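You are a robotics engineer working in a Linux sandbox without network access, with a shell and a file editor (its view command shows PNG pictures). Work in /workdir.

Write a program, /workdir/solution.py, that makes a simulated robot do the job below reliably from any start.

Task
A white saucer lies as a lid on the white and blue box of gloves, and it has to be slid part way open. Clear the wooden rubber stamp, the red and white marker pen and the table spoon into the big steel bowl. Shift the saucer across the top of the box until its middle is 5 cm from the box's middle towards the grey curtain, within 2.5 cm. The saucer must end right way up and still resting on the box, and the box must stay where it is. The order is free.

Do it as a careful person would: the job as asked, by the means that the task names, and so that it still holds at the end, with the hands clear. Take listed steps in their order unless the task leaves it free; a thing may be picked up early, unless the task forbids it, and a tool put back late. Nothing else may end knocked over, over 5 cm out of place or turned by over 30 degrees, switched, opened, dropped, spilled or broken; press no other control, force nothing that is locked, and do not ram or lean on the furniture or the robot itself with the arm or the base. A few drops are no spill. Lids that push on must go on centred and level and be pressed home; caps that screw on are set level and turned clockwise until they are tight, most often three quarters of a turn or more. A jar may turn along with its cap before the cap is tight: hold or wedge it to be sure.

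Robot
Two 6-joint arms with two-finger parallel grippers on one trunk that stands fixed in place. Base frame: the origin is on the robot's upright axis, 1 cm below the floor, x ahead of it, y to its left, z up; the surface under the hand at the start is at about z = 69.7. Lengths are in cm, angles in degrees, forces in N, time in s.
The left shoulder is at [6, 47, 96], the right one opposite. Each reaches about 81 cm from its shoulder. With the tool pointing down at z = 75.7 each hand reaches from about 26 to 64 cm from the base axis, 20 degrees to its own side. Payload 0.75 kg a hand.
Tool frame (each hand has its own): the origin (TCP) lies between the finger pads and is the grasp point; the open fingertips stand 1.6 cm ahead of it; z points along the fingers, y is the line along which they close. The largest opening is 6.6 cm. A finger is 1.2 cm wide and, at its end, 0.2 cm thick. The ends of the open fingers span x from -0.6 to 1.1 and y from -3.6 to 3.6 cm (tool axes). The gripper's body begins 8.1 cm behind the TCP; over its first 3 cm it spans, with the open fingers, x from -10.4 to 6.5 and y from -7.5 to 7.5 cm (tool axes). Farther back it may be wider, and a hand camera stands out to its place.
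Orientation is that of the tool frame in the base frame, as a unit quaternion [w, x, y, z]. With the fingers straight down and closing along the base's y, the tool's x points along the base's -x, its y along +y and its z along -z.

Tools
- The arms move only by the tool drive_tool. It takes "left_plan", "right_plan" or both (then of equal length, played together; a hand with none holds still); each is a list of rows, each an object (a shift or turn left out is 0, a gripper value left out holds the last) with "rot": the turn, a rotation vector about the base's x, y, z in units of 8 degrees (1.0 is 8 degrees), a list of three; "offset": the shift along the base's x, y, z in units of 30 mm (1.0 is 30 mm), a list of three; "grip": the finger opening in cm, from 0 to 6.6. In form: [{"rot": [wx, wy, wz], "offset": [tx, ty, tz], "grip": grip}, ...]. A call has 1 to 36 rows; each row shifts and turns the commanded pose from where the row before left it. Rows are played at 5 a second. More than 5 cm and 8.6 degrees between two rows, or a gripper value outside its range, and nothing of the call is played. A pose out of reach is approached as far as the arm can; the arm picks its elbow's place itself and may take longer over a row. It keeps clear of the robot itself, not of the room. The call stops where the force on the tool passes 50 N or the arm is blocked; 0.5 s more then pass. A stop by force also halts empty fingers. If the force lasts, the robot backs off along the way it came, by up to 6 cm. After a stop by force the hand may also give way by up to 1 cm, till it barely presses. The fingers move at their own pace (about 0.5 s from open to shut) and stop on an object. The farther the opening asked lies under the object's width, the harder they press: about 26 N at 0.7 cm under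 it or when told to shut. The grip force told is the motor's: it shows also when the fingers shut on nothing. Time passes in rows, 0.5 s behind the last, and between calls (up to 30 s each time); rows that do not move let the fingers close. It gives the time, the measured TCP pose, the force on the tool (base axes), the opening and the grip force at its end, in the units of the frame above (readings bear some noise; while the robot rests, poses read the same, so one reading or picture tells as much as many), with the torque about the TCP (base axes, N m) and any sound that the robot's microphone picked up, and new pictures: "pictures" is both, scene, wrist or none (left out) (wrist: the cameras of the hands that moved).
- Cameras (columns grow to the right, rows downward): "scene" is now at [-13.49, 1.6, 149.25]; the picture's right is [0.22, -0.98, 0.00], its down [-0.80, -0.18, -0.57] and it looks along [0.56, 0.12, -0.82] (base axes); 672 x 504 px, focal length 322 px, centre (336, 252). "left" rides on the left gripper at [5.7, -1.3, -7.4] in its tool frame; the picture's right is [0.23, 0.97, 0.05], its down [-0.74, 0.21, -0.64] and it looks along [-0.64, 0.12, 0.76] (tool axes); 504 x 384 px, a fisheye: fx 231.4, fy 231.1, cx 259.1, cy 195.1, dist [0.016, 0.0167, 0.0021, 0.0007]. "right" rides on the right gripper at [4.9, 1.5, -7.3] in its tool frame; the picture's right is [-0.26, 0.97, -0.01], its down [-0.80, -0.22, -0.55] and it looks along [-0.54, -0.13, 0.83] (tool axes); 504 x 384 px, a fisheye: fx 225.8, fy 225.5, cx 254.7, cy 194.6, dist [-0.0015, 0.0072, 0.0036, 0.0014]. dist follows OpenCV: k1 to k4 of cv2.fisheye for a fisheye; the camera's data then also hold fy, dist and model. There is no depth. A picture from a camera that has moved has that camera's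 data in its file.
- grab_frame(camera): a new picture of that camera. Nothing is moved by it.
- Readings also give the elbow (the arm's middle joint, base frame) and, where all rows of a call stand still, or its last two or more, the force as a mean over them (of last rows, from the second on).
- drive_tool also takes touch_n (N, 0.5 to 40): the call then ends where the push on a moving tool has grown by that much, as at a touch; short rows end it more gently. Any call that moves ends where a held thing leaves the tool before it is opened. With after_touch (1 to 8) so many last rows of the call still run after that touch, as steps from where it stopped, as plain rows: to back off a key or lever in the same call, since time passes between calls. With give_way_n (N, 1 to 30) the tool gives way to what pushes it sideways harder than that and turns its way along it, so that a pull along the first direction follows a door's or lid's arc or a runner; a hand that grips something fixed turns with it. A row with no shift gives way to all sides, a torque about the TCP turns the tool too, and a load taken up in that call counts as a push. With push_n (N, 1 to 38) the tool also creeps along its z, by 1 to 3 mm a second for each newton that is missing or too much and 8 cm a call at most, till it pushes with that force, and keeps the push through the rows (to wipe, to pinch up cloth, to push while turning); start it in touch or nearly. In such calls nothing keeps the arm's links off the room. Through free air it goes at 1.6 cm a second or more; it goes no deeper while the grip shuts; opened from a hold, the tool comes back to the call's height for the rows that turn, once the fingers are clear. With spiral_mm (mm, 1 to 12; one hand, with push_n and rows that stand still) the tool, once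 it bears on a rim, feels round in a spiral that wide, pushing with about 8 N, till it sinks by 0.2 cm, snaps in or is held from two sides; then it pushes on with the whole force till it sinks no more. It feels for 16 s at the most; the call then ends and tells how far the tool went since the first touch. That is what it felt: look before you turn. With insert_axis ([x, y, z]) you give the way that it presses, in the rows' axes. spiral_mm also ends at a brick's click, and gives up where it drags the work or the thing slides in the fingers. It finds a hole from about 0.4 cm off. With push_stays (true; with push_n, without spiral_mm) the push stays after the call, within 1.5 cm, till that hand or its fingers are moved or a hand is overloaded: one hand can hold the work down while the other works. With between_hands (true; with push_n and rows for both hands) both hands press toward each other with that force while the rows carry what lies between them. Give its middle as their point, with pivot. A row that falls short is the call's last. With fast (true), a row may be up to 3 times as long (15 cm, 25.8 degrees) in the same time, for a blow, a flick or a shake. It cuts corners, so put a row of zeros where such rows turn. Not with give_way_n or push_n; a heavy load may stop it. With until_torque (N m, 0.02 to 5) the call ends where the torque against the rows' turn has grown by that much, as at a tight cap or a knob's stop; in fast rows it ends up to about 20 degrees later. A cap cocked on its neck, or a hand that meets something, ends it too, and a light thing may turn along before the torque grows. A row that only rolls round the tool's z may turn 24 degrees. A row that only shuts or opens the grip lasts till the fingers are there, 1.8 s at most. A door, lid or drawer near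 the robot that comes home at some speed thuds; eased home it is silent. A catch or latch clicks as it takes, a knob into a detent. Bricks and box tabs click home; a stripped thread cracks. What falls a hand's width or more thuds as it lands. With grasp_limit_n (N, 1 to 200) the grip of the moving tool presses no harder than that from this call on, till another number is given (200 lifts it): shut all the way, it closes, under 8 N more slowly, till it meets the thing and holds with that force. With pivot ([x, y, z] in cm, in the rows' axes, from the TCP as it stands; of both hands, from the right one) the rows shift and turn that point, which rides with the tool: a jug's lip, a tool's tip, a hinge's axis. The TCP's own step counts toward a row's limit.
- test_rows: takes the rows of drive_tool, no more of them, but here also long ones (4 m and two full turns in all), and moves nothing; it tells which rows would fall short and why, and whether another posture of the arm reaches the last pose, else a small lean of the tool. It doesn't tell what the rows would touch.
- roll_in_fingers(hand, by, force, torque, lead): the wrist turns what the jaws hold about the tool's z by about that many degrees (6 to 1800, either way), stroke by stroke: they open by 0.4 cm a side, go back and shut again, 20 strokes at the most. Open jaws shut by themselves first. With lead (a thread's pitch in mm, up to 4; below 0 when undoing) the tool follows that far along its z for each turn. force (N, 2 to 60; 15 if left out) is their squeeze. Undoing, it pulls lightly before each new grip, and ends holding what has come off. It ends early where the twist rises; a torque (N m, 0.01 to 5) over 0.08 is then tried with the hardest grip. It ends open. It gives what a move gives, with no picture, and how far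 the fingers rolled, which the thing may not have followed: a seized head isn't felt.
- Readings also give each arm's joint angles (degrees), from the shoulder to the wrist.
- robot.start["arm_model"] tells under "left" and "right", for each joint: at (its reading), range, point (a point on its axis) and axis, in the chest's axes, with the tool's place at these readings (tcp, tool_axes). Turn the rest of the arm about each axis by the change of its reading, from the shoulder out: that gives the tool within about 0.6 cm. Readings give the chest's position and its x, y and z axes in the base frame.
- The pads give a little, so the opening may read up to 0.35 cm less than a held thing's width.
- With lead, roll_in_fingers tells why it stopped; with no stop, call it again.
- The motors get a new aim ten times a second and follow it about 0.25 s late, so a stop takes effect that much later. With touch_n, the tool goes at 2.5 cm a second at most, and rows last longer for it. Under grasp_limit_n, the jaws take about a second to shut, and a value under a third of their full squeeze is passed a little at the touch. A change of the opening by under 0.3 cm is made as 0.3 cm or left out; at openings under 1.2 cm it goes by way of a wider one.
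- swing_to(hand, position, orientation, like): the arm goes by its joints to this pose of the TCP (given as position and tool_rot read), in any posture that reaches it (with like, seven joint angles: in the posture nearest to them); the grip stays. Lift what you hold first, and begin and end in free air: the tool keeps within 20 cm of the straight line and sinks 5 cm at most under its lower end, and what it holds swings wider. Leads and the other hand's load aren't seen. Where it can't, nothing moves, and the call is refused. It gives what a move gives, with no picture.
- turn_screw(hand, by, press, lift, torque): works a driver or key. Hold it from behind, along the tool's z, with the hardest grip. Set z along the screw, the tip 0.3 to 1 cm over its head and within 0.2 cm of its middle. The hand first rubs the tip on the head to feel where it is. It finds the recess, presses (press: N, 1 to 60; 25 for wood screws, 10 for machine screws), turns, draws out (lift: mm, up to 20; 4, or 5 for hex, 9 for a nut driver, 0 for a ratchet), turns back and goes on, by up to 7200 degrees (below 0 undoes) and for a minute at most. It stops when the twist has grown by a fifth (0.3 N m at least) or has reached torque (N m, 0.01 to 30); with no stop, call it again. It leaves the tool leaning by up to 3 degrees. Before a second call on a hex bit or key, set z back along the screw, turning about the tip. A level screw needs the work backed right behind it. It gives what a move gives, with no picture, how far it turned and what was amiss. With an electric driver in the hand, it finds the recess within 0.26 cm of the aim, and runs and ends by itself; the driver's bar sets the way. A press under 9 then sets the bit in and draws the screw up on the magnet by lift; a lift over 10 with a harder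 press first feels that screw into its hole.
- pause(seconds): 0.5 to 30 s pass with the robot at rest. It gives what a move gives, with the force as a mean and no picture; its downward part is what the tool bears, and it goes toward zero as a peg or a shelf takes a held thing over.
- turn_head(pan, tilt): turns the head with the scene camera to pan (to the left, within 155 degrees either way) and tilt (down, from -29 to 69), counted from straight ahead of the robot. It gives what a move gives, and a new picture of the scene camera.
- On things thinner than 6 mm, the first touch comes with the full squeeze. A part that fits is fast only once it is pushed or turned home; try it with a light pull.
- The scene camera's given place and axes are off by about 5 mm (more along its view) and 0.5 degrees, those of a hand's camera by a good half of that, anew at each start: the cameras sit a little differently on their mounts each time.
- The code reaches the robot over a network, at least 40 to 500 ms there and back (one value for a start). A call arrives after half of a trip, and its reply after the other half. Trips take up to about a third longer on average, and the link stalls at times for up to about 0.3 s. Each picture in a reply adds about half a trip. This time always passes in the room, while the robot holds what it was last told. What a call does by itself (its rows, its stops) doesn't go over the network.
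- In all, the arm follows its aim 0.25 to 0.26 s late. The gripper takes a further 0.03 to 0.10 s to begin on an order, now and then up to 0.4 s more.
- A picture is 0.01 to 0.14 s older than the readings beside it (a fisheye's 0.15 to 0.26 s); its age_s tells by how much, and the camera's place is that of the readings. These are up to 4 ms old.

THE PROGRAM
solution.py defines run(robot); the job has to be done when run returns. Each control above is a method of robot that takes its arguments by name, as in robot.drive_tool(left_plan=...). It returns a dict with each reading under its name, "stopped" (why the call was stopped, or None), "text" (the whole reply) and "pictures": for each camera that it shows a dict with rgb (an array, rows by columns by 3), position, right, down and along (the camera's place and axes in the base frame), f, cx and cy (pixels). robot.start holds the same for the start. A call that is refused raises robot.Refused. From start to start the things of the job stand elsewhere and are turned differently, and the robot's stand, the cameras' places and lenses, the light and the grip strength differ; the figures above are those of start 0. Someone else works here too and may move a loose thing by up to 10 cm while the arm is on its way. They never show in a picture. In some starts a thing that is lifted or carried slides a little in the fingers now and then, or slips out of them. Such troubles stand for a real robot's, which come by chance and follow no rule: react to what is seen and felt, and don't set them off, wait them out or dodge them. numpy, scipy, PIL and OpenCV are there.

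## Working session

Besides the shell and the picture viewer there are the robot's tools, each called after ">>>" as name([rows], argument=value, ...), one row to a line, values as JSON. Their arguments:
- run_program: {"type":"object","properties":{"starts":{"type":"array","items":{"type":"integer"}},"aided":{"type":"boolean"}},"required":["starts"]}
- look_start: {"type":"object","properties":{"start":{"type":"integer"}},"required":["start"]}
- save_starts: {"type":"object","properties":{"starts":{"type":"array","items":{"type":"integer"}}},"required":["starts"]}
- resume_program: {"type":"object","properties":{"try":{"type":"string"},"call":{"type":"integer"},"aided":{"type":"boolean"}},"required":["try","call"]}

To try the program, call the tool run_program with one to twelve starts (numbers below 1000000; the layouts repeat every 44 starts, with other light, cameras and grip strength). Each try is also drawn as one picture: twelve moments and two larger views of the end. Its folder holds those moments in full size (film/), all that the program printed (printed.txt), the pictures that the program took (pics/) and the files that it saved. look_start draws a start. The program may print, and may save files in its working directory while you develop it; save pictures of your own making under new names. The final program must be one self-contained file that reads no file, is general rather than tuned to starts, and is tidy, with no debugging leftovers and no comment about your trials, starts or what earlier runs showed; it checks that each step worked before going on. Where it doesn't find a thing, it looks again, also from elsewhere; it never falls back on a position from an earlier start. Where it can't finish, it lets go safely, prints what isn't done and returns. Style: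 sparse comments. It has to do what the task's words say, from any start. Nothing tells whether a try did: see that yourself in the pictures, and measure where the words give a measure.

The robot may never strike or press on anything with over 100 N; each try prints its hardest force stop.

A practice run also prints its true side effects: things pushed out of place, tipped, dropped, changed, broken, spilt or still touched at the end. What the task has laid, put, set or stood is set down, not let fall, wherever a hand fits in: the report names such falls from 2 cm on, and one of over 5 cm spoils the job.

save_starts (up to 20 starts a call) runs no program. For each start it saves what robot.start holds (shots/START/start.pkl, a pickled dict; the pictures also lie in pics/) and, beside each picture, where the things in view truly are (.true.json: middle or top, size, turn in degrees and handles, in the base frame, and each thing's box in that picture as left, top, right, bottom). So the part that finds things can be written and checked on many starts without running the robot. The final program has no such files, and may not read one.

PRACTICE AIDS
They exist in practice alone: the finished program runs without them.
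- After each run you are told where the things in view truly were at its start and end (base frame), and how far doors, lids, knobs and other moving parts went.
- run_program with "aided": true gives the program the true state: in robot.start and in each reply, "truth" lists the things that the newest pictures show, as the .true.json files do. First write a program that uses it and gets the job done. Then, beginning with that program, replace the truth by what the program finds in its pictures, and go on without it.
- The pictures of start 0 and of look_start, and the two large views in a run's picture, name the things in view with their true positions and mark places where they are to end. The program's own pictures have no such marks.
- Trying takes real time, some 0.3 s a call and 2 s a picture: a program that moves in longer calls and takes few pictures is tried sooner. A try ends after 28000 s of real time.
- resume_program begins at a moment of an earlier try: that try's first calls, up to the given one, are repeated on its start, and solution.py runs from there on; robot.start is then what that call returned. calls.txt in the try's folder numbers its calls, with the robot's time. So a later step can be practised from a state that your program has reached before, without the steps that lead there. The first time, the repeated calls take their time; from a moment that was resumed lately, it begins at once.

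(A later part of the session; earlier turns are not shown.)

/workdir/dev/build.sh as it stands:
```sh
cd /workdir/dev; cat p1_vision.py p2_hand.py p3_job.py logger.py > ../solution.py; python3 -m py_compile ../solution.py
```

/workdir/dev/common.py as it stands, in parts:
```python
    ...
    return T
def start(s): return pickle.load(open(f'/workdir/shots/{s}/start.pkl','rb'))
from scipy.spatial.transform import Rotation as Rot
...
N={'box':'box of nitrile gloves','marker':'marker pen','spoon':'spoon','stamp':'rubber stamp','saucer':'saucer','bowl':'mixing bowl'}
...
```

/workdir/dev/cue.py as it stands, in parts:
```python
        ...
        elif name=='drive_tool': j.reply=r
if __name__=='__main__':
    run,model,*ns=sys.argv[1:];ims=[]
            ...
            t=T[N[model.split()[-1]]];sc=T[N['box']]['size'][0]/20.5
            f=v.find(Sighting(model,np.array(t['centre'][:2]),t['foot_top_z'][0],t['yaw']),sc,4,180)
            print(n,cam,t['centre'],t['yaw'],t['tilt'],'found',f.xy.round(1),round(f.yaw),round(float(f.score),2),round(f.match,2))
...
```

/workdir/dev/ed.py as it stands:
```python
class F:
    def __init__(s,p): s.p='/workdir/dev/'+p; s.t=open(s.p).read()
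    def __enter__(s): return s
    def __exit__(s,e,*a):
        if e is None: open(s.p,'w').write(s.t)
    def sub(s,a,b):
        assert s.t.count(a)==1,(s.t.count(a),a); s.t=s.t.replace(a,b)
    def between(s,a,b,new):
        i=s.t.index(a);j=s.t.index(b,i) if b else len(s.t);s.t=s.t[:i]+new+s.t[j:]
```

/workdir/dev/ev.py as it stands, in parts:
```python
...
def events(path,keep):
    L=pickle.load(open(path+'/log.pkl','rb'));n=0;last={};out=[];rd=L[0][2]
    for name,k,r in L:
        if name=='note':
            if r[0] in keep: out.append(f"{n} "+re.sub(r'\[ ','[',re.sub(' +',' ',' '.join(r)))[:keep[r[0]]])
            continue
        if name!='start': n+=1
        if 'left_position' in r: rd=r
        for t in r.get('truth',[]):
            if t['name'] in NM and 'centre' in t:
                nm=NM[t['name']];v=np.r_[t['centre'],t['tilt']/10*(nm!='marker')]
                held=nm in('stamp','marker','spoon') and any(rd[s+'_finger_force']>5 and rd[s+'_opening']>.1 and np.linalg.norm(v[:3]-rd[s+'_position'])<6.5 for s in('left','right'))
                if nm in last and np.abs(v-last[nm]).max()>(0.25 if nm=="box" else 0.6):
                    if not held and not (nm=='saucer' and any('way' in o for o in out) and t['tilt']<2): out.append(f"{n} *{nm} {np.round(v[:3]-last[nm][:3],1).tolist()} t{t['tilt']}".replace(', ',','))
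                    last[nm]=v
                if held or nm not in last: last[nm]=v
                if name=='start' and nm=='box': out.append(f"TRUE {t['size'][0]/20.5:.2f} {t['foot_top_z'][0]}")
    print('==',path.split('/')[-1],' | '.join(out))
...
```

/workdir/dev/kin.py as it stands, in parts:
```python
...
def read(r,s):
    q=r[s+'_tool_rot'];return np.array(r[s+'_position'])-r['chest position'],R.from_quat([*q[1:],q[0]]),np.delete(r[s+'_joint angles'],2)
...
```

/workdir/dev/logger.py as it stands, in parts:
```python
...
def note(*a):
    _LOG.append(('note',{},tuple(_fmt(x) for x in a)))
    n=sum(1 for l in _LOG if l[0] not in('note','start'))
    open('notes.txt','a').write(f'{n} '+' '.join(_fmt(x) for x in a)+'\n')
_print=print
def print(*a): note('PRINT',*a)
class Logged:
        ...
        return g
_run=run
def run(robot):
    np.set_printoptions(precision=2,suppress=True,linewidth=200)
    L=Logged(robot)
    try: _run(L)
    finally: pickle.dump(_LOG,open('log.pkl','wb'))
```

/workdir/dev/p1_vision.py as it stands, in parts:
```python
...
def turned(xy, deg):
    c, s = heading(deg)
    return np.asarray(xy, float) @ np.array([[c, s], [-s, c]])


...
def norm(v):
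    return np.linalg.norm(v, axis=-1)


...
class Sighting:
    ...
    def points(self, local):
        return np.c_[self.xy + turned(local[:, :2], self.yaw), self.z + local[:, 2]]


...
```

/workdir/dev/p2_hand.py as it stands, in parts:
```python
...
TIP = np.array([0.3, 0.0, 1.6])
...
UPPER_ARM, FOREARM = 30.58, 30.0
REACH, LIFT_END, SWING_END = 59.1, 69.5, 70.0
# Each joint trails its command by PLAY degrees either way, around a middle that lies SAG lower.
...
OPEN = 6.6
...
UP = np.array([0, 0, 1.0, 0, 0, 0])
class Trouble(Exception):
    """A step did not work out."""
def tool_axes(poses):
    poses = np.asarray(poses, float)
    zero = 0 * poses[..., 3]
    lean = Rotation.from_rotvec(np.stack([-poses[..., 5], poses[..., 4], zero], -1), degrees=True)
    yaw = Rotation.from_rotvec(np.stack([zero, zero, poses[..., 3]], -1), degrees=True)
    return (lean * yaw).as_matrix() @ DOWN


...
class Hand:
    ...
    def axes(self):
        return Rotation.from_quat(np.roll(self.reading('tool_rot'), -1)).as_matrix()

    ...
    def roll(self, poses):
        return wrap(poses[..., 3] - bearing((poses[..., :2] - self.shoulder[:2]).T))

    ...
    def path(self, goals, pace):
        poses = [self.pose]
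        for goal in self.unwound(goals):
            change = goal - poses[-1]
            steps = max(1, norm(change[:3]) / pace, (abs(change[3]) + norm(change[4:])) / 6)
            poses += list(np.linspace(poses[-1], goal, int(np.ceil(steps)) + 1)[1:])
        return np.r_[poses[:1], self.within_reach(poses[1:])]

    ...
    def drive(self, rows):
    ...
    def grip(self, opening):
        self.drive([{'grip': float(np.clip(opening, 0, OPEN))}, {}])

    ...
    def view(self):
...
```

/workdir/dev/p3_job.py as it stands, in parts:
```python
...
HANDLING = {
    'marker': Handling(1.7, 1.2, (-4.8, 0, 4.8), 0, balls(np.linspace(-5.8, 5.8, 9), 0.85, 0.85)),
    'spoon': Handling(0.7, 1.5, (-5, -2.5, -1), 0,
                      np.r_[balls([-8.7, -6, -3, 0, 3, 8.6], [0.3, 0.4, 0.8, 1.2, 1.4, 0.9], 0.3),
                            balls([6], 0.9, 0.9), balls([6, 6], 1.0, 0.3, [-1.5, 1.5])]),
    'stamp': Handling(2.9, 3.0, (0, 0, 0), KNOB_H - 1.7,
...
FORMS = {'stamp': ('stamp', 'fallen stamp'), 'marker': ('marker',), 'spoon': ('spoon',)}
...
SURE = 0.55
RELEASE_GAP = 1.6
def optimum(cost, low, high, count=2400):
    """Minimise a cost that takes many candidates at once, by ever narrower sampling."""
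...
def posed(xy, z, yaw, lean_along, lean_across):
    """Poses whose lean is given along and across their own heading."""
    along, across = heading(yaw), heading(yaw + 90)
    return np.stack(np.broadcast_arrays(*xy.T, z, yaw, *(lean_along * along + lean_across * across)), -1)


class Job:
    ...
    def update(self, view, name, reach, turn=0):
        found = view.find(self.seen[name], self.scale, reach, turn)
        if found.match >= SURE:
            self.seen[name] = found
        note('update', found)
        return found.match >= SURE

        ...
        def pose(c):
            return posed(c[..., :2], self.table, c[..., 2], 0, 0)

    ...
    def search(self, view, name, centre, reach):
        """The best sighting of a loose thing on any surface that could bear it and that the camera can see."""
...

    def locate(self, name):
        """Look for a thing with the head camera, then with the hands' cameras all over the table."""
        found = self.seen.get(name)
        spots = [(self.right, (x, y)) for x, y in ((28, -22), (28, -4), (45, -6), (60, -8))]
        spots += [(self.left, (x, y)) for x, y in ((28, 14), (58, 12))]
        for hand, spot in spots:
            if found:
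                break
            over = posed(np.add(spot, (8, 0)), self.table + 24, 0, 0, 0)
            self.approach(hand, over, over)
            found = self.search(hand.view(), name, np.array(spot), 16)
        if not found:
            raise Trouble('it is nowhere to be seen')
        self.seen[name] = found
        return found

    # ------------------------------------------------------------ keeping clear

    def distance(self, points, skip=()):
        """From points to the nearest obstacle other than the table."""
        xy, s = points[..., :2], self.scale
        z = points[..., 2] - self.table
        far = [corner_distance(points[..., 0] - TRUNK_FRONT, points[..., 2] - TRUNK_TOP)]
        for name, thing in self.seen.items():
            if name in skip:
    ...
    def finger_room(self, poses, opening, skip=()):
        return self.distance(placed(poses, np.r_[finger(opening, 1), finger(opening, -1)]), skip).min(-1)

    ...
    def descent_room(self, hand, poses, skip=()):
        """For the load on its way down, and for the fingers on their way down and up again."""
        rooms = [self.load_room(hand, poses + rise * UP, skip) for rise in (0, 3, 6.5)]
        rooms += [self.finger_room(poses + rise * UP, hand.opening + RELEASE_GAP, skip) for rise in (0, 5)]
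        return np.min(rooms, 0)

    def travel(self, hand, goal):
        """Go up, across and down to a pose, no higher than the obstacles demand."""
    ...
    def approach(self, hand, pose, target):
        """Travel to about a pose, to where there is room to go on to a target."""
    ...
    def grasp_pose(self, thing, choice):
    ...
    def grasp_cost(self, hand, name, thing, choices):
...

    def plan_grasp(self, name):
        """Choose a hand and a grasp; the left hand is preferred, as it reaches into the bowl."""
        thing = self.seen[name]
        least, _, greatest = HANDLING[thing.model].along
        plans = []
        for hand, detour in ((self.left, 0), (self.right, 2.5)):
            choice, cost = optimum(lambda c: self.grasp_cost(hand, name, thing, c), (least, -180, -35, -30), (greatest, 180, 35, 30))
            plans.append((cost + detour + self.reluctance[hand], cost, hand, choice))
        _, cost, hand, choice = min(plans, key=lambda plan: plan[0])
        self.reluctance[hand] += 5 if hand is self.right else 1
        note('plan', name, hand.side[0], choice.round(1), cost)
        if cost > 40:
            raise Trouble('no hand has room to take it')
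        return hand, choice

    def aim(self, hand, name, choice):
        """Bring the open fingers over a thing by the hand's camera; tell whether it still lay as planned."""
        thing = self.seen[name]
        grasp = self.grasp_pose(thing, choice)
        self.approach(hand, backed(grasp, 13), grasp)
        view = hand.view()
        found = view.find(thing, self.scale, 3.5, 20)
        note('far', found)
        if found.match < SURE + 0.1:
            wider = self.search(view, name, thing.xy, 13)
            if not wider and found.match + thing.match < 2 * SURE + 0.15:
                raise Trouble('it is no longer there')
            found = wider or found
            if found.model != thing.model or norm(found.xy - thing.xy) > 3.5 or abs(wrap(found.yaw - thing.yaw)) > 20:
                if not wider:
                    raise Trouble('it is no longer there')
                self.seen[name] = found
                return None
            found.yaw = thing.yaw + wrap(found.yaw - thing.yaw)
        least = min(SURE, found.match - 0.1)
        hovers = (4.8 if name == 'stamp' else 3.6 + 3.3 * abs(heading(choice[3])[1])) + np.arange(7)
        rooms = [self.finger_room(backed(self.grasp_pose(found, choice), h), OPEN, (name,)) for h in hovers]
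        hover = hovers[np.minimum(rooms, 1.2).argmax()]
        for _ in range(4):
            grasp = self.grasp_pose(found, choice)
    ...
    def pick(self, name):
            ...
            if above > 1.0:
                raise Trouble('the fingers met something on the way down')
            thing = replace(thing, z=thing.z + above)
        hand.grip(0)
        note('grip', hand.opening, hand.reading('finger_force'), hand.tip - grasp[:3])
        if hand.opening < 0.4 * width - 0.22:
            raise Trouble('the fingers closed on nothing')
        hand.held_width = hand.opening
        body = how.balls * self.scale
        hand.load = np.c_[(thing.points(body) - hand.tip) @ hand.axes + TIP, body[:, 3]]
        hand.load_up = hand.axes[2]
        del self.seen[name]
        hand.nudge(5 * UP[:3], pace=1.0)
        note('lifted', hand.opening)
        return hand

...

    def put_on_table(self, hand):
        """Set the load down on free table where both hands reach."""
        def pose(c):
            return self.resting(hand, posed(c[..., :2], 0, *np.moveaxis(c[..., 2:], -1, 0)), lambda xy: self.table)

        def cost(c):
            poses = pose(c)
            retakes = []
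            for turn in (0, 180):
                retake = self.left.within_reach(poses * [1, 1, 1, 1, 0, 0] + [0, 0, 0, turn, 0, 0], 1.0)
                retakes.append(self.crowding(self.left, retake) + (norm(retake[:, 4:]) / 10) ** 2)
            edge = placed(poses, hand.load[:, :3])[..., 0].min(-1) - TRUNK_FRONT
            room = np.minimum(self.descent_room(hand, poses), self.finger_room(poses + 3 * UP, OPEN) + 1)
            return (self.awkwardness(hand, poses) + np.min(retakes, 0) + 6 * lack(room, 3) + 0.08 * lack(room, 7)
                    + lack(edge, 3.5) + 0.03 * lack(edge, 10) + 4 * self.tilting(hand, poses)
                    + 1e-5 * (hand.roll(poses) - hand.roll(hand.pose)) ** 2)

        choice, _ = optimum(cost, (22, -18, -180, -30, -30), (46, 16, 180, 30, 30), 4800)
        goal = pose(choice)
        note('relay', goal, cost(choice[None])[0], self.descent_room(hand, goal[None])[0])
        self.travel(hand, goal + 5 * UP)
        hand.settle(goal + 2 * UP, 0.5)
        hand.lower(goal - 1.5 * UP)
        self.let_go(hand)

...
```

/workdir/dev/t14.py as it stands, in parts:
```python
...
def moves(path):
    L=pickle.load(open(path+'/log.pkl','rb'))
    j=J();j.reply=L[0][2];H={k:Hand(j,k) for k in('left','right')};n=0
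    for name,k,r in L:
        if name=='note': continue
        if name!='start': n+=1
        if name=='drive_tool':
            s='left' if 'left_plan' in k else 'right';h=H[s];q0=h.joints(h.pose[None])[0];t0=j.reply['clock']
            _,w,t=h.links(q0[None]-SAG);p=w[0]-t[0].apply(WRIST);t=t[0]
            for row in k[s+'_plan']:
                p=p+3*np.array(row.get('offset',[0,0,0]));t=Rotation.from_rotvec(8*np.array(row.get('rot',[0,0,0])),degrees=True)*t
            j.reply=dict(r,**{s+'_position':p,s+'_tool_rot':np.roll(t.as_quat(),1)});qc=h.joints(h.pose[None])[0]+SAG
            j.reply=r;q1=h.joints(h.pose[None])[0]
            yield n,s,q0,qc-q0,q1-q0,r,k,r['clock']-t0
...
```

```bash
cd /workdir/dev; python3 - <<'E'
from ed import F
with F('p3_job.py') as f:
    f.between("            wider = self.search(","            if found.model != thing.model",'''            found = self.search(view, name, thing.xy, 13) or found
            if found.match < (SURE - 0.1 if thing.match > SURE + 0.1 else SURE):
                raise Trouble('it is no longer there')
''')
    f.sub("""                if not wider:
                    raise Trouble('it is no longer there')
""","")
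    f.between("    def locate(self, name):","    # ------------------------------------------------------------ keeping clear",'''    def locate(self, name):
        """Unless the head camera has seen a thing clearly, look all over the table with the hands' cameras."""
        found = self.seen.get(name)
        spots = [(self.right, (x, y)) for x, y in ((28, -22), (28, -4), (45, -6), (60, -8))]
        spots += [(self.left, (x, y)) for x, y in ((28, 14), (58, 12))]
        for hand, spot in spots:
            if found and found.match > SURE + 0.09:
                break
            over = posed(np.add(spot, (8, 0)), self.table + 24, 0, 0, 0)
            self.approach(hand, over, over)
            sightings = [s for s in (found, self.search(hand.view(), name, np.array(spot), 16)) if s]
            found = max(sightings, key=lambda s: s.match, default=None)
        if not found:
            raise Trouble('it is nowhere to be seen')
        self.seen[name] = found
        return found

''')
E
sh build.sh; cat > t18.py <<'E'
# planning-only check of grasps and relay spots
import sys,glob,re,json,time
from cue import *
exec(open('p3_job.py').read())
np.set_printoptions(precision=0,suppress=True,linewidth=200)
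def world(s):
    st=pickle.load(open(f'/workdir/shots/{s}/start.pkl','rb'));T={}
    for f in glob.glob(f'/workdir/shots/{s}/pics/*.true.json'):
        q=json.load(open(f));T.update({t['name']:t for t in (q if isinstance(q,list) else q.get('things',q))})
    class R: start=st
    j=Job(R);b=T[N['box']];j.scale=b['size'][0]/20.5;j.table=b['foot_top_z'][0]
    for p in sorted(glob.glob('/workdir/runs/0*/notes.txt')):
        if int(p.split('start')[-1].split('/')[0])%44==s:
            m=re.findall(r'<tub ([-\d.]+),([-\d.]+)',open(p).read())
            if m: tub=np.array(m[-1],float);path=p
    for name,k,r in pickle.load(open(path.replace('notes.txt','log.pkl'),'rb'))[:12]:
        if name!='note': T.update({t['name']:t for t in r.get('truth',[])})
    j.seen={'tub':Sighting('tub',tub,j.table),'bowl':Sighting('bowl',np.array(T[N['bowl']]['top'][:2]),j.table)}
    for n,z in(('box',j.table),('saucer',j.box_top),('stamp',j.box_top+.6),('marker',j.box_top),('spoon',j.box_top)):
        j.seen[n]=Sighting(n,np.array(T[N[n]]['centre'][:2]),z,T[N[n]]['yaw'])
    return j
class Stop(Exception):pass
def hold(j,name):
    j.reluctance={j.left:0,j.right:0};hand,c=j.plan_grasp(name);t=j.seen.pop(name);g=j.grasp_pose(t,c);A=tool_axes(g)
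    j.reply=dict(j.reply);j.reply[hand.side+'_position']=g[:3]-A@TIP;j.reply[hand.side+'_tool_rot']=np.roll(Rotation.from_matrix(A).as_quat(),1);j.reply[hand.side+'_opening']=HANDLING[t.model].width
    body=HANDLING[t.model].balls*j.scale;hand.load=np.c_[(t.points(body)-hand.tip)@hand.axes+TIP,body[:,3]];hand.load_up=hand.axes[2]
    return hand,t,g
def one(s):
    j=world(s);got={};globals()['note']=lambda *a:got.__setitem__(a[0],a[1:]);o=f"{s} box {j.seen['box'].xy}"
    def tr(*a): raise Stop
    j.travel=tr
    for name in FORMS:
        hand,t,g=hold(j,name);o+=f" |{name[:2]} {hand.side[0]} {got['plan'][3]:.0f}"
        if hand is j.right:
            try: j.put_on_table(hand)
            except Stop: pass
            goal,c,room=got['relay'];o+=f" {goal[[0,1,3]]} dl{norm(np.degrees(tool_axes(goal)[2]-hand.load_up)):.0f} c{c:.0f} r{room:.1f}"
            dy=goal[3]-g[3];j.seen[name]=Sighting(t.model,goal[:2]+turned(t.xy-g[:2],dy),j.table,t.yaw+dy)
            hand,t,g=hold(j,name);o+=f" {hand.side[0]} {got['plan'][3]:.0f}"
    return re.sub(r'\.(?=[ \]])','',re.sub(' +',' ',o))
if __name__=='__main__':
    from multiprocessing import Pool
    print('\n'.join(Pool(2).map(one,range(20))))
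E
time python3 t18.py
```

```text
0 box [38 -9] |st r 0 [ 24 2 172] dl2 c6 r2.6 l 0 |ma r 3 [ 23 5 152] dl26 c20 r2.3 l 12 |sp l 0
1 box [41 2] |st l 0 |ma l 2 |sp l 1
2 box [ 50 -12] |st r 0 [ 29 -6 -175] dl0 c0 r5.8 l 0 |ma r 9 [30 -4 89] dl4 c1 r5.5 l 0 |sp r 0 [29 -4 96] dl1 c1 r4.7 l 1
3 box [ 51 -13] |st r 0 [29 -5 52] dl0 c2 r5.0 l 0 |ma r 17 [ 28 -5 133] dl8 c4 r5.2 r 0 |sp r 0 [ 29 -6 -90] dl7 c5 r4.2 r 0
4 box [52 -5] |st r 1 [ 31 -4 180] dl0 c0 r6.9 l 0 |ma r 17 [ 32 -2 104] dl2 c0 r5.5 l 0 |sp l 1
5 box [ 33 -10] |st l 1 |ma r 2 [ 23 8 156] dl20 c19 r2.2 l 11 |sp l 0
6 box [ 51 -14] |st r 1 [ 29 -4 -41] dl0 c1 r5.8 l 0 |ma r 15 [ 29 -3 124] dl7 c2 r5.0 l 2 |sp r 0 [ 29 -2 -90] dl5 c2 r4.4 l 1
7 box [ 41 -11] |st r 0 [26 3 21] dl0 c2 r3.7 l 0 |ma r 2 [25 -0 88] dl11 c10 r2.5 l 3 |sp l 1
8 box [35 -6] |st l 1 |ma l 3 |sp l 0
9 box [ 34 -13] |st r 0 [28 4 30] dl0 c1 r4.7 l 0 |ma r 2 [26 2 86] dl6 c3 r3.3 l 2 |sp l 1
10 box [44 -5] |st r 0 [ 26 -6 -16] dl0 c1 r4.6 l 0 |ma r 2 [26 -6 89] dl6 c3 r2.9 l 1 |sp l 0
11 box [45 -7] |st r 0 [ 26 -5 180] dl0 c1 r4.6 l 0 |ma r 2 [26 -6 89] dl3 c2 r3.6 l 0 |sp l 1
12 box [ 44 -15] |st r 0 [29 -4 75] dl0 c2 r3.1 l 0 |ma r 3 [28 -2 80] dl14 c7 r2.9 r 3 |sp r 0 [ 29 -5 -104] dl21 c12 r2.8 r 2
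13 box [ 39 -19] |st r 0 [28 -2 26] dl0 c1 r3.7 l 0 |ma r 2 [ 24 -4 173] dl17 c10 r3.4 l 5 |sp r 0 [ 27 -4 -28] dl4 c10 r2.7 l 3
14 box [39 0] |st l 0 |ma l 3 |sp l 1
15 box [54 -7] |st r 1 [ 30 -4 180] dl0 c0 r6.7 l 0 |ma r 15 [ 31 -4 112] dl3 c1 r6.3 l 1 |sp r 1 [ 30 -3 -87] dl1 c0 r6.5 l 0
16 box [51 -8] |st r 0 [30 -3 76] dl0 c1 r5.6 l 0 |ma r 11 [ 30 -1 119] dl4 c1 r5.8 l 0 |sp r 0 [ 30 -1 -90] dl3 c1 r5.2 l 0
17 box [ 32 -11] |st l 2 |ma r 2 [ 29 3 -69] dl5 c6 r2.8 l 2 |sp l 1
18 box [39 1] |st l 0 |ma l 2 |sp l 0
19 box [47 -6] |st r 0 [29 -1 36] dl0 c1 r5.0 l 0 |ma r 20 [30 -1 94] dl11 c4 r3.5 l 1 |sp l 2
real	3m49.783s
user	7m11.829s
sys	0m13.459s
```

```bash
cd /workdir/dev; sed -i 's/59.1, 69.5, 70.0/59.1, 70.2, 70.0/' p2_hand.py; cat > t19.py <<'E'
from t18 import *
def one(s):
    j=world(s);o=f"{s} box {j.seen['box'].xy}"
    for name in FORMS:
        t=j.seen[name];a,_,b=HANDLING[name].along
        c,cost=optimum(lambda c:j.grasp_cost(j.left,name,t,c),(a,-180,-35,-30),(b,180,35,30))
        o+=f" |{name[:2]} {cost:.0f} {c[[0,2,3]]}";del j.seen[name]
    return re.sub(r'\.(?=[ \]])','',re.sub(' +',' ',o))
from multiprocessing import Pool
print('\n'.join(Pool(2).map(one,[0,5,7,9,10,11,12,13,17,19,4,16])))
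E
time python3 t19.py
```

```text
0 box [38 -9] |st 3 [ 0 20 -11] |ma 11 [ 5 18 13] |sp 0 [-4 -6 -1]
5 box [ 33 -10] |st 1 [ 0 14 -7] |ma 5 [ 5 14 7] |sp 0 [-3 -4 3]
7 box [ 41 -11] |st 6 [ 0 30 -12] |ma 35 [ 5 13 29] |sp 1 [-4 6 -0]
9 box [ 34 -13] |st 4 [ 0 25 -11] |ma 9 [ 4 -26 -8] |sp 1 [-4 -7 4]
10 box [44 -5] |st 3 [ 0 20 10] |ma 10 [ 5 14 14] |sp 0 [-2 2 -1]
11 box [45 -7] |st 5 [ 0 26 16] |ma 40 [ 5 18 21] |sp 1 [-5 1 -2]
12 box [ 44 -15] |st 58 [ 0 35 -30] |ma 106 [ 5 35 30] |sp 24 [ -1 -35 -19]
13 box [ 39 -19] |st 76 [ 0 35 -30] |ma 207 [ 3 -22 -18] |sp 29 [-1 35 14]
17 box [ 32 -11] |st 2 [ 0 18 -9] |ma 6 [ 5 16 9] |sp 1 [-4 -5 7]
19 box [47 -6] |st 7 [ 0 32 -15] |ma 48 [ 5 -25 -29] |sp 2 [-5 9 3]
4 box [52 -5] |st 7 [ 0 32 -16] |ma 50 [ 5 -35 -28] |sp 1 [-4 6 -0]
16 box [51 -8] |st 16 [ 0 35 -27] |ma 130 [ 4 -35 -30] |sp 3 [-5 9 8]
real	0m26.536s
user	0m50.586s
sys	0m1.475s
```

```bash
cd /workdir/dev; python3 - <<'E'
from ed import F
with F('p3_job.py') as f:
    f.between("    def plan_grasp(self","        self.reluctance[hand] +=",'''    def model_load(self, hand, thing, pose):
        body, axes = HANDLING[thing.model].balls * self.scale, tool_axes(pose)
        hand.load = np.c_[(thing.points(body) - pose[:3]) @ axes + TIP, body[:, 3]]
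        hand.load_up = axes[2]

    def plan_grasp(self, name):
        """Choose a hand and a grasp; what the right hand takes must go by way of the table to the left."""
        thing = self.seen[name]
        least, _, greatest = HANDLING[thing.model].along
        plans = []
        for hand in (self.left, self.right):
            choice, cost = optimum(lambda c: self.grasp_cost(hand, name, thing, c), (least, -180, -35, -30), (greatest, 180, 35, 30))
            self.model_load(hand, thing, self.grasp_pose(thing, choice))
            detour = 2.2 + 0.5 * self.table_spot(hand, (name,))[1] if hand is self.right else 0
            plans.append((cost + detour + self.reluctance[hand], cost, hand, choice))
        _, cost, hand, choice = min(plans, key=lambda plan: plan[0])
''')
    f.between("        body = how.balls * self.scale\n","        del self.seen[name]","        self.model_load(hand, thing, hand.pose)\n")
    f.sub('''    def put_on_table(self, hand):
        """Set the load down on free table where both hands reach."""''','''    def table_spot(self, hand, skip=()):
        """A pose, and its cost, that sets the load on free table where both hands reach."""''')
    f.sub("np.minimum(self.descent_room(hand, poses), self.finger_room(poses + 3 * UP, OPEN) + 1)","np.minimum(self.descent_room(hand, poses, skip), self.finger_room(poses + 3 * UP, OPEN, skip) + 1)")
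    f.between("        choice, _ = optimum(cost, (22","        self.travel(hand, goal + 5 * UP)",'''        choice, total = optimum(cost, (22, -18, -180, -30, -30), (46, 16, 180, 30, 30), 3600)
        return pose(choice), total

    def put_on_table(self, hand):
        goal, _ = self.table_spot(hand)
        note('relay', goal, _, self.descent_room(hand, goal[None])[0])
''')
    f.sub("rooms += [self.finger_room(poses + rise * UP, hand.opening + RELEASE_GAP, skip) for rise in (0, 5)]","opening = 2 * hand.load[:, 3].max() + RELEASE_GAP\n        rooms += [self.finger_room(poses + rise * UP, opening, skip) for rise in (0, 5)]")
with F('logger.py') as f:
    f.sub("    L=Logged(robot)\n","    L=Logged(robot)\n    if DROPS: _drops(L)\n")
    f.sub("_run=run\n",'''_run=run
DROPS=True
def _drops(L):
    # development only: let each thing fall once after its first lift
    done=set();pick=Job.pick
    def dropping(self,name):
        hand=pick(self,name)
        if name not in done:
            done.add(name);note('PRINT','DROP')
            w=hand.held_width;hand.held_width=None
            hand.drive([{'grip':w+0.6},{},{},{}]);hand.held_width=w;hand.grip(0)
            if hand.held_width: note('PRINT','still held',hand.opening)
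        return hand
    Job.pick=dropping
''')
with F('t18.py') as f:
    f.sub("goal,c,room=got['relay']","goal,c,room=got['relay']")
E
sh build.sh; python3 tl.py '014_start47' 99 101 m | cut -c1-150; python3 tl.py '014_start45' 137 139 m | cut -c1-150;  python3 tl.py '014_start45' 32 36 m | cut -c1-150
```

```text
99   mv r 2 [0 0 0] -> [59.42, -9.81, 77.59] F [18.3, 12.3, 0.4] o 1.85 
99       TRUE marker [59.3, -13.1, 76.4] yaw 85.0 tilt 2 [75.5, 77.4]
99 grip 1.85 33.00 [ 0.39  0.35 -0.14]
100   mv r 5 [0.3 0.1 6.9] -> [59.41, -9.68, 82.36] F [6.2, 3.9, 0.5] o 0.0 T
100       TRUE marker [58.7, -12.8, 76.5] yaw 88.0 tilt 54 [75.2, 77.8]
100 STOP stopped in row 5 (right hand): the held thing left the tool; the commanded pose is now the measured one
100 PRINT marker: it slipped out of the fingers
101   mv r 5 [-0.  -0.1  8.3] -> [59.35, -9.71, 88.29] F [2.8, 0.8, -8.9] o 0.0 
101 moved [-0.08 -0.04 -0.72  0.09  0.79  0.54]
137   mv l 2 [0 0 0] -> [31.35, 4.12, 83.69] F [3.6, -7.5, 1.3] o 0.84 
137 grip 0.84 32.90 [ 0.11  0.01 -0.05]
138   mv l 5 [ 0.  -0.2  6.5] -> [31.24, 4.21, 88.33] F [1.2, -2.7, 0.6] o 0.0 T
138       TRUE spoon [31.4, 2.8, 82.9] yaw -95.0 tilt 17 [81.3, 84.5]
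138 STOP stopped in row 5 (left hand): the held thing left the tool; the commanded pose is now the measured one
138 PRINT spoon: it slipped out of the fingers
139   mv l 6 [-0.2  0.2  9.6] -> [31.2, 4.33, 96.19] F [0.4, -1.0, -8.7] o 0.0 
139 moved [-0.05  0.14 -0.47 -0.08  0.34 -0.64]
32   mv l 2 [ 0.3 -0.2  2.8] -> [40.29, 0.57, 89.36] F [-5.1, 5.6, -7.7] o 6.2 
32 moved [ 0.03 -0.08  0.09  0.14 -0.05 -0.02]
33   mv l 2 [0 0 0] -> [40.4, 0.58, 89.6] F [22.0, -29.3, 1.5] o 3.0 
33 grip 3.00 33.40 [ 0.15 -0.07  0.33]
34   mv l 5 [-0.2  0.2  5.7] -> [40.42, 0.51, 95.03] F [22.3, -30.3, 4.7] o 3.08 
34       TRUE stamp [40.9, 1.2, 92.3] yaw 2.0 tilt 5 [87.9, 96.6]
34 moved [ 0.06 -0.14  0.45 -0.08 -1.47  2.39]
34 lifted 3.08
34 bowl plan [ 1.46 -0.12 94.59  1.64  0.95] [40.39 24.54 80.79 94.59 -1.08  1.55]
35   mv l 11 [-1.7 22.1  4.5] -> [38.86, 22.54, 100.92] F [15.5, -11.7, 4.3] o 3.04 
35       TRUE stamp [39.3, 23.4, 98.3] yaw 8.0 tilt 2 [94.1, 102.5]
35 moved [-0.03  0.22  0.12 -0.29 -0.85  0.24]
36 bowl far <bowl 37.9,22.3 z75.1 y0 s0.62 m0.71>
```

>>> run_program(starts=[44,45,47,49,51,57], aided=true)

```text
start 44: the program ran to its end; ended at 435 s after 257 calls; force stops 0; side effects: none; picture: runs/015_start44/film.png
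truly, at the start (base frame, cm): rubber stamp middle [37.7, -10.1, 80.3], turned 1.0 degrees; mixing bowl top [40.8, 14.9, 70.1], turned -9.0 degrees; marker pen middle [45.8, -9.3, 76.8], turned 91.0 degrees; spoon middle [29.5, -10.0, 76.8], turned -83.0 degrees; saucer middle [37.7, -9.3, 76.8], turned 1.0 degrees; box of nitrile gloves middle [37.7, -9.3, 72.8], turned 1.0 degrees; mixed cracker bag middle [46.3, -26.7, 87.7], turned -109.0 degrees; steel mixing bowl middle [40.8, 14.9, 75.6], turned -9.0 degrees; mixed cracker bag middle [50.4, -26.7, 88.2], turned -171.0 degrees; mixed cracker bag middle [44.6, -33.1, 85.5], turned -76.0 degrees; mixed cracker bag middle [52.9, -22.4, 85.6], turned -166.0 degrees; mixed cracker bag middle [45.6, -27.3, 82.2], turned -122.0 degrees; mixed cracker bag middle [50.3, -32.2, 87.8], turned -93.0 degrees; mixed cracker bag middle [47.3, -29.6, 83.0], turned -78.0 degrees; mixed cracker bag middle [50.3, -35.4, 88.6], turned 155.0 degrees; mixed cracker bag middle [50.9, -31.7, 85.8], turned 153.0 degrees
truly, at the end (base frame, cm): rubber stamp middle [44.0, 15.4, 71.5], turned 110.0 degrees; mixing bowl top [41.4, 15.0, 70.1], turned -10.0 degrees; marker pen middle [39.9, 12.1, 72.5], turned -57.0 degrees; spoon middle [41.9, 16.3, 74.3], turned -41.0 degrees; saucer middle [42.2, -9.0, 76.8], turned 9.0 degrees; box of nitrile gloves middle [37.8, -9.3, 72.8], turned 1.0 degrees; mixed cracker bag middle [44.6, -33.1, 85.5], turned -76.0 degrees; mixed cracker bag middle [50.3, -35.4, 88.6], turned 155.0 degrees; mixed cracker bag middle [50.3, -32.2, 87.8], turned -93.0 degrees; mixed cracker bag middle [46.3, -26.7, 87.7], turned -109.0 degrees; mixed cracker bag middle [49.0, -38.8, 84.3], turned -40.0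 degrees; mixed cracker bag middle [50.4, -26.7, 88.2], turned -171.0 degrees; mixed cracker bag middle [47.3, -29.6, 83.0], turned -78.0 degrees; mixed cracker bag middle [55.2, -39.8, 86.8], turned 61.0 degrees; mixed cracker bag middle [55.0, -34.2, 87.5], turned 4.0 degrees; mixed cracker bag middle [45.6, -27.3, 82.2], turned -122.0 degrees
truly, parts that move: sealer timer dial turns from -120 (shut) to 120 (open) degrees: -85.7 at the start, -85.7 to -85.7 on the way, -85.7 at the end; sealer arm turns from -22 (shut) to 0 (open) degrees: -22 at the start, -22 to -22 on the way, -22 at the end

start 45: the program ran to its end; ended at 476 s after 227 calls; force stops 0; side effects: none; picture: runs/015_start45/film.png
truly, at the start (base frame, cm): rubber stamp middle [40.8, 1.4, 86.8], turned 0.0 degrees; mixing bowl top [38.5, 23.9, 75.5], turned 0.0 degrees; marker pen middle [49.7, 2.4, 83.0], turned 90.0 degrees; spoon middle [31.9, 2.2, 82.9], turned -90.0 degrees; saucer middle [40.8, 2.3, 83.0], turned 0.0 degrees; box of nitrile gloves middle [40.8, 2.3, 78.6], turned 0.0 degrees; mixed cracker bag middle [43.9, -23.0, 94.9], turned -109.0 degrees; steel mixing bowl middle [38.5, 23.9, 81.7], turned 0.0 degrees; mixed cracker bag middle [48.3, -22.9, 95.5], turned -172.0 degrees; mixed cracker bag middle [43.1, -23.7, 88.9], turned -122.0 degrees; mixed cracker bag middle [42.0, -30.0, 92.5], turned -76.0 degrees; mixed cracker bag middle [51.1, -18.3, 92.6], turned -166.0 degrees; mixed cracker bag middle [45.0, -26.1, 89.8], turned -78.0 degrees; mixed cracker bag middle [48.3, -29.1, 95.0], turned -94.0 degrees; mixed cracker bag middle [48.8, -19.1, 86.3], turned -141.0 degrees; mixed cracker bag middle [48.3, -32.6, 95.9], turned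 153.0 degrees
truly, at the end (base frame, cm): rubber stamp middle [40.0, 23.1, 79.6], turned 11.0 degrees; mixing bowl top [38.3, 24.0, 75.5], turned 2.0 degrees; marker pen middle [36.5, 25.0, 77.6], turned -154.0 degrees; spoon middle [37.3, 24.9, 80.3], turned -74.0 degrees; saucer middle [45.6, 1.4, 83.0], turned -3.0 degrees; box of nitrile gloves middle [41.0, 2.2, 78.6], turned 1.0 degrees; mixed cracker bag middle [42.0, -30.0, 92.5], turned -76.0 degrees; mixed cracker bag middle [48.3, -32.6, 95.9], turned 153.0 degrees; mixed cracker bag middle [46.9, -36.4, 91.2], turned -40.0 degrees; mixed cracker bag middle [48.3, -29.1, 95.0], turned -94.0 degrees; mixed cracker bag middle [43.9, -23.0, 94.9], turned -109.0 degrees; mixed cracker bag middle [53.7, -37.5, 94.0], turned 59.0 degrees; mixed cracker bag middle [45.0, -26.1, 89.8], turned -78.0 degrees; mixed cracker bag middle [43.2, -31.4, 85.7], turned -83.0 degrees; mixed cracker bag middle [53.4, -31.3, 94.7], turned 4.0 degrees; mixed cracker bag middle [51.1, -30.9, 90.7], turned -112.0 degrees
truly, parts that move: sealer arm turns from -22 (shut) to 0 (open) degrees: -22 at the start, -22 to -22 on the way, -22 at the end; sealer timer dial turns from -120 (shut) to 120 (open) degrees: -85.7 at the start, -85.7 to -85.7 on the way, -85.7 at the end

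start 47: the program ran to its end; ended at 1276 s after 502 calls; force stops 1, the hardest at 50 N; side effects: none; picture: runs/015_start47/film.png
truly, at the start (base frame, cm): rubber stamp middle [51.3, -13.7, 80.0], turned -1.0 degrees; mixing bowl top [42.7, 11.9, 69.5], turned -20.0 degrees; marker pen middle [59.6, -13.1, 76.4], turned 89.0 degrees; spoon middle [42.7, -14.0, 76.3], turned -80.0 degrees; saucer middle [51.3, -12.9, 76.4], turned -1.0 degrees; box of nitrile gloves middle [51.3, -12.9, 72.3], turned -1.0 degrees; mixed cracker bag middle [47.6, -30.7, 87.4], turned -111.0 degrees; mixed cracker bag middle [51.8, -31.0, 88.0], turned -173.0 degrees; steel mixing bowl middle [42.7, 11.9, 75.2], turned -20.0 degrees; mixed cracker bag middle [54.4, -26.7, 85.3], turned -168.0 degrees; mixed cracker bag middle [51.4, -36.5, 87.5], turned -96.0 degrees; mixed cracker bag middle [45.6, -37.2, 85.2], turned -78.0 degrees; mixed cracker bag middle [46.8, -31.4, 81.9], turned -124.0 degrees; mixed cracker bag middle [48.5, -33.7, 82.7], turned -80.0 degrees; mixed cracker bag middle [51.4, -39.7, 88.3], turned 151.0 degrees; mixed cracker bag middle [52.1, -36.1, 85.6], turned 151.0 degrees
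truly, at the end (base frame, cm): rubber stamp middle [43.7, 11.4, 73.3], turned -108.0 degrees; mixing bowl top [42.7, 11.9, 69.5], turned -20.0 degrees; marker pen middle [64.9, -5.4, 70.1], turned 105.0 degrees; spoon middle [46.0, -21.2, 73.9], turned -132.0 degrees; saucer middle [56.5, -13.1, 76.4], turned -8.0 degrees; box of nitrile gloves middle [51.7, -12.9, 72.3], turned -3.0 degrees; mixed cracker bag middle [45.6, -37.3, 85.2], turned -78.0 degrees; mixed cracker bag middle [51.4, -39.8, 88.3], turned 151.0 degrees; mixed cracker bag middle [47.5, -30.8, 87.4], turned -111.0 degrees; mixed cracker bag middle [51.4, -36.6, 87.5], turned -95.0 degrees; mixed cracker bag middle [49.9, -43.3, 84.0], turned -42.0 degrees; mixed cracker bag middle [51.7, -31.0, 88.0], turned -173.0 degrees; mixed cracker bag middle [48.5, -33.8, 82.7], turned -79.0 degrees; mixed cracker bag middle [52.1, -36.1, 85.5], turned 151.0 degrees; mixed cracker bag middle [46.8, -31.5, 81.9], turned -124.0 degrees; mixed cracker bag middle [56.1, -38.8, 87.2], turned 2.0 degrees
truly, parts that move: sealer arm turns from -22 (shut) to 0 (open) degrees: -22 at the start, -22 to -22 on the way, -22 at the end; sealer timer dial turns from -120 (shut) to 120 (open) degrees: -85.7 at the start, -85.7 to -85.7 on the way, -85.7 at the end

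start 49: the program ran to its end; ended at 505 s after 257 calls; force stops 0; side effects: none; picture: runs/015_start49/film.png
truly, at the start (base frame, cm): rubber stamp middle [33.0, -10.3, 81.3], turned -2.0 degrees; mixing bowl top [43.2, 14.1, 70.9], turned 7.0 degrees; marker pen middle [41.3, -9.9, 77.8], turned 88.0 degrees; spoon middle [24.6, -9.1, 77.7], turned -87.0 degrees; saucer middle [33.0, -9.6, 77.8], turned -2.0 degrees; box of nitrile gloves middle [33.0, -9.6, 73.7], turned -2.0 degrees; mixed cracker bag middle [46.0, -28.7, 88.8], turned -112.0 degrees; mixed cracker bag middle [50.1, -28.9, 89.4], turned -173.0 degrees; mixed cracker bag middle [44.0, -35.2, 86.6], turned -78.0 degrees; mixed cracker bag middle [49.8, -34.6, 88.9], turned -96.0 degrees; mixed cracker bag middle [45.2, -29.3, 83.3], turned -125.0 degrees; mixed cracker bag middle [49.6, -37.7, 89.8], turned 151.0 degrees; mixed cracker bag middle [52.8, -24.6, 86.7], turned -169.0 degrees; mixed cracker bag middle [46.9, -31.7, 84.1], turned -80.0 degrees; steel mixing bowl middle [43.2, 14.1, 76.6], turned 7.0 degrees; mixed cracker bag middle [56.1, -28.6, 87.1], turned 16.0 degrees
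truly, at the end (base frame, cm): rubber stamp middle [46.7, 13.8, 74.7], turned 42.0 degrees; mixing bowl top [44.3, 13.8, 70.9], turned 10.0 degrees; marker pen middle [42.9, 15.3, 72.9], turned 79.0 degrees; spoon middle [44.1, 16.0, 75.3], turned -92.0 degrees; saucer middle [38.1, -10.5, 77.8], turned -6.0 degrees; box of nitrile gloves middle [33.0, -9.7, 73.7], turned -2.0 degrees; mixed cracker bag middle [44.0, -35.2, 86.6], turned -78.0 degrees; mixed cracker bag middle [49.6, -37.7, 89.8], turned 151.0 degrees; mixed cracker bag middle [49.8, -34.6, 88.9], turned -96.0 degrees; mixed cracker bag middle [46.0, -28.7, 88.8], turned -112.0 degrees; mixed cracker bag middle [48.2, -41.2, 85.4], turned -42.0 degrees; mixed cracker bag middle [50.1, -28.9, 89.4], turned -173.0 degrees; mixed cracker bag middle [46.9, -31.7, 84.1], turned -80.0 degrees; mixed cracker bag middle [54.5, -42.5, 88.1], turned 58.0 degrees; mixed cracker bag middle [45.2, -29.3, 83.3], turned -125.0 degrees; mixed cracker bag middle [54.4, -36.7, 88.7], turned 1.0 degrees
truly, parts that move: sealer arm turns from -22 (shut) to 0 (open) degrees: -22 at the start, -22 to -22 on the way, -22 at the end; sealer timer dial turns from -120 (shut) to 120 (open) degrees: -85.7 at the start, -85.7 to -85.7 on the way, -85.7 at the end

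start 51: the program ran to its end; ended at 533 s after 256 calls; force stops 0; side effects: none; picture: runs/015_start51/film.png
truly, at the start (base frame, cm): rubber stamp middle [40.9, -11.7, 85.7], turned -5.0 degrees; mixing bowl top [44.8, 11.7, 74.6], turned -7.0 degrees; marker pen middle [49.7, -11.5, 81.9], turned 85.0 degrees; spoon middle [31.8, -10.8, 81.8], turned -96.0 degrees; saucer middle [40.9, -10.8, 81.9], turned -5.0 degrees; box of nitrile gloves middle [40.9, -10.8, 77.6], turned -5.0 degrees; mixed cracker bag middle [45.3, -34.5, 93.6], turned -114.0 degrees; mixed cracker bag middle [49.6, -35.0, 94.2], turned -177.0 degrees; mixed cracker bag middle [42.9, -41.3, 91.3], turned -81.0 degrees; mixed cracker bag middle [44.5, -35.2, 87.7], turned -128.0 degrees; mixed cracker bag middle [49.0, -40.9, 93.7], turned -98.0 degrees; mixed cracker bag middle [52.8, -30.7, 91.3], turned -171.0 degrees; mixed cracker bag middle [46.2, -37.8, 88.6], turned -83.0 degrees; mixed cracker bag middle [48.8, -44.3, 94.6], turned 149.0 degrees; mixed cracker bag middle [56.0, -35.1, 91.8], turned 13.0 degrees; mixed cracker bag middle [50.5, -31.3, 85.2], turned -146.0 degrees
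truly, at the end (base frame, cm): rubber stamp middle [45.7, 10.9, 78.6], turned 108.0 degrees; mixing bowl top [45.2, 13.3, 74.6], turned -5.0 degrees; marker pen middle [44.5, 15.6, 77.0], turned 171.0 degrees; spoon middle [46.4, 12.6, 79.3], turned 179.0 degrees; saucer middle [46.0, -11.0, 81.9], turned -3.0 degrees; box of nitrile gloves middle [41.0, -10.8, 77.6], turned -5.0 degrees; mixed cracker bag middle [42.9, -41.3, 91.3], turned -81.0 degrees; mixed cracker bag middle [45.3, -34.5, 93.6], turned -114.0 degrees; mixed cracker bag middle [48.8, -44.3, 94.6], turned 149.0 degrees; mixed cracker bag middle [49.0, -40.9, 93.7], turned -98.0 degrees; mixed cracker bag middle [49.6, -35.0, 94.2], turned -177.0 degrees; mixed cracker bag middle [46.2, -37.8, 88.6], turned -83.0 degrees; mixed cracker bag middle [44.5, -35.2, 87.7], turned -128.0 degrees; mixed cracker bag middle [47.1, -48.0, 90.0], turned -45.0 degrees; mixed cracker bag middle [49.9, -40.5, 91.6], turned 148.0 degrees; mixed cracker bag middle [44.0, -42.8, 84.6], turned -88.0 degrees
truly, parts that move: sealer timer dial turns from -120 (shut) to 120 (open) degrees: -85.7 at the start, -85.7 to -85.7 on the way, -85.7 at the end; sealer arm turns from -22 (shut) to 0 (open) degrees: -22 at the start, -22 to -22 on the way, -22 at the end

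start 57: the program ran to its end; ended at 670 s after 314 calls; force stops 0; side effects: none; picture: runs/015_start57/film.png
truly, at the start (base frame, cm): rubber stamp middle [39.1, -19.8, 80.1], turned -7.0 degrees; mixing bowl top [46.3, 5.9, 69.7], turned 5.0 degrees; marker pen middle [47.4, -19.9, 76.6], turned 83.0 degrees; spoon middle [30.3, -18.4, 76.4], turned 85.0 degrees; saucer middle [39.2, -18.9, 76.6], turned -7.0 degrees; box of nitrile gloves middle [39.2, -18.9, 72.5], turned -7.0 degrees; steel mixing bowl middle [46.3, 5.9, 75.4], turned 5.0 degrees; mixed cracker bag middle [45.7, -35.9, 87.6], turned -117.0 degrees; mixed cracker bag middle [49.8, -36.5, 88.1], turned -178.0 degrees; mixed cracker bag middle [43.2, -42.1, 85.4], turned -83.0 degrees; mixed cracker bag middle [49.1, -42.0, 87.8], turned -102.0 degrees; mixed cracker bag middle [44.9, -36.5, 82.0], turned -130.0 degrees; mixed cracker bag middle [52.9, -32.5, 85.5], turned -174.0 degrees; mixed cracker bag middle [48.6, -45.2, 88.5], turned 146.0 degrees; mixed cracker bag middle [46.3, -39.0, 82.9], turned -85.0 degrees; mixed cracker bag middle [49.7, -41.6, 85.7], turned 145.0 degrees
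truly, at the end (base frame, cm): rubber stamp middle [46.4, 3.4, 73.5], turned -73.0 degrees; mixing bowl top [45.7, 5.8, 69.7], turned 7.0 degrees; marker pen middle [46.3, 7.5, 71.8], turned -164.0 degrees; spoon middle [45.7, 4.2, 76.8], turned 20.0 degrees; saucer middle [43.2, -19.2, 76.6], turned -8.0 degrees; box of nitrile gloves middle [38.6, -18.9, 72.5], turned -7.0 degrees; mixed cracker bag middle [43.2, -42.1, 85.4], turned -83.0 degrees; mixed cracker bag middle [45.7, -35.9, 87.6], turned -117.0 degrees; mixed cracker bag middle [48.6, -45.2, 88.5], turned 146.0 degrees; mixed cracker bag middle [49.1, -42.0, 87.8], turned -102.0 degrees; mixed cracker bag middle [49.8, -36.5, 88.1], turned -178.0 degrees; mixed cracker bag middle [49.7, -41.6, 85.7], turned 145.0 degrees; mixed cracker bag middle [46.3, -39.0, 82.9], turned -85.0 degrees; mixed cracker bag middle [46.8, -48.5, 84.1], turned -47.0 degrees; mixed cracker bag middle [44.9, -36.5, 82.0], turned -130.0 degrees; mixed cracker bag middle [53.5, -44.6, 87.4], turned -3.0 degrees
truly, parts that move: sealer arm turns from -22 (shut) to 0 (open) degrees: -22 at the start, -22 to -22 on the way, -22 at the end; sealer timer dial turns from -120 (shut) to 120 (open) degrees: -85.7 at the start, -85.7 to -85.7 on the way, -85.7 at the end
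```

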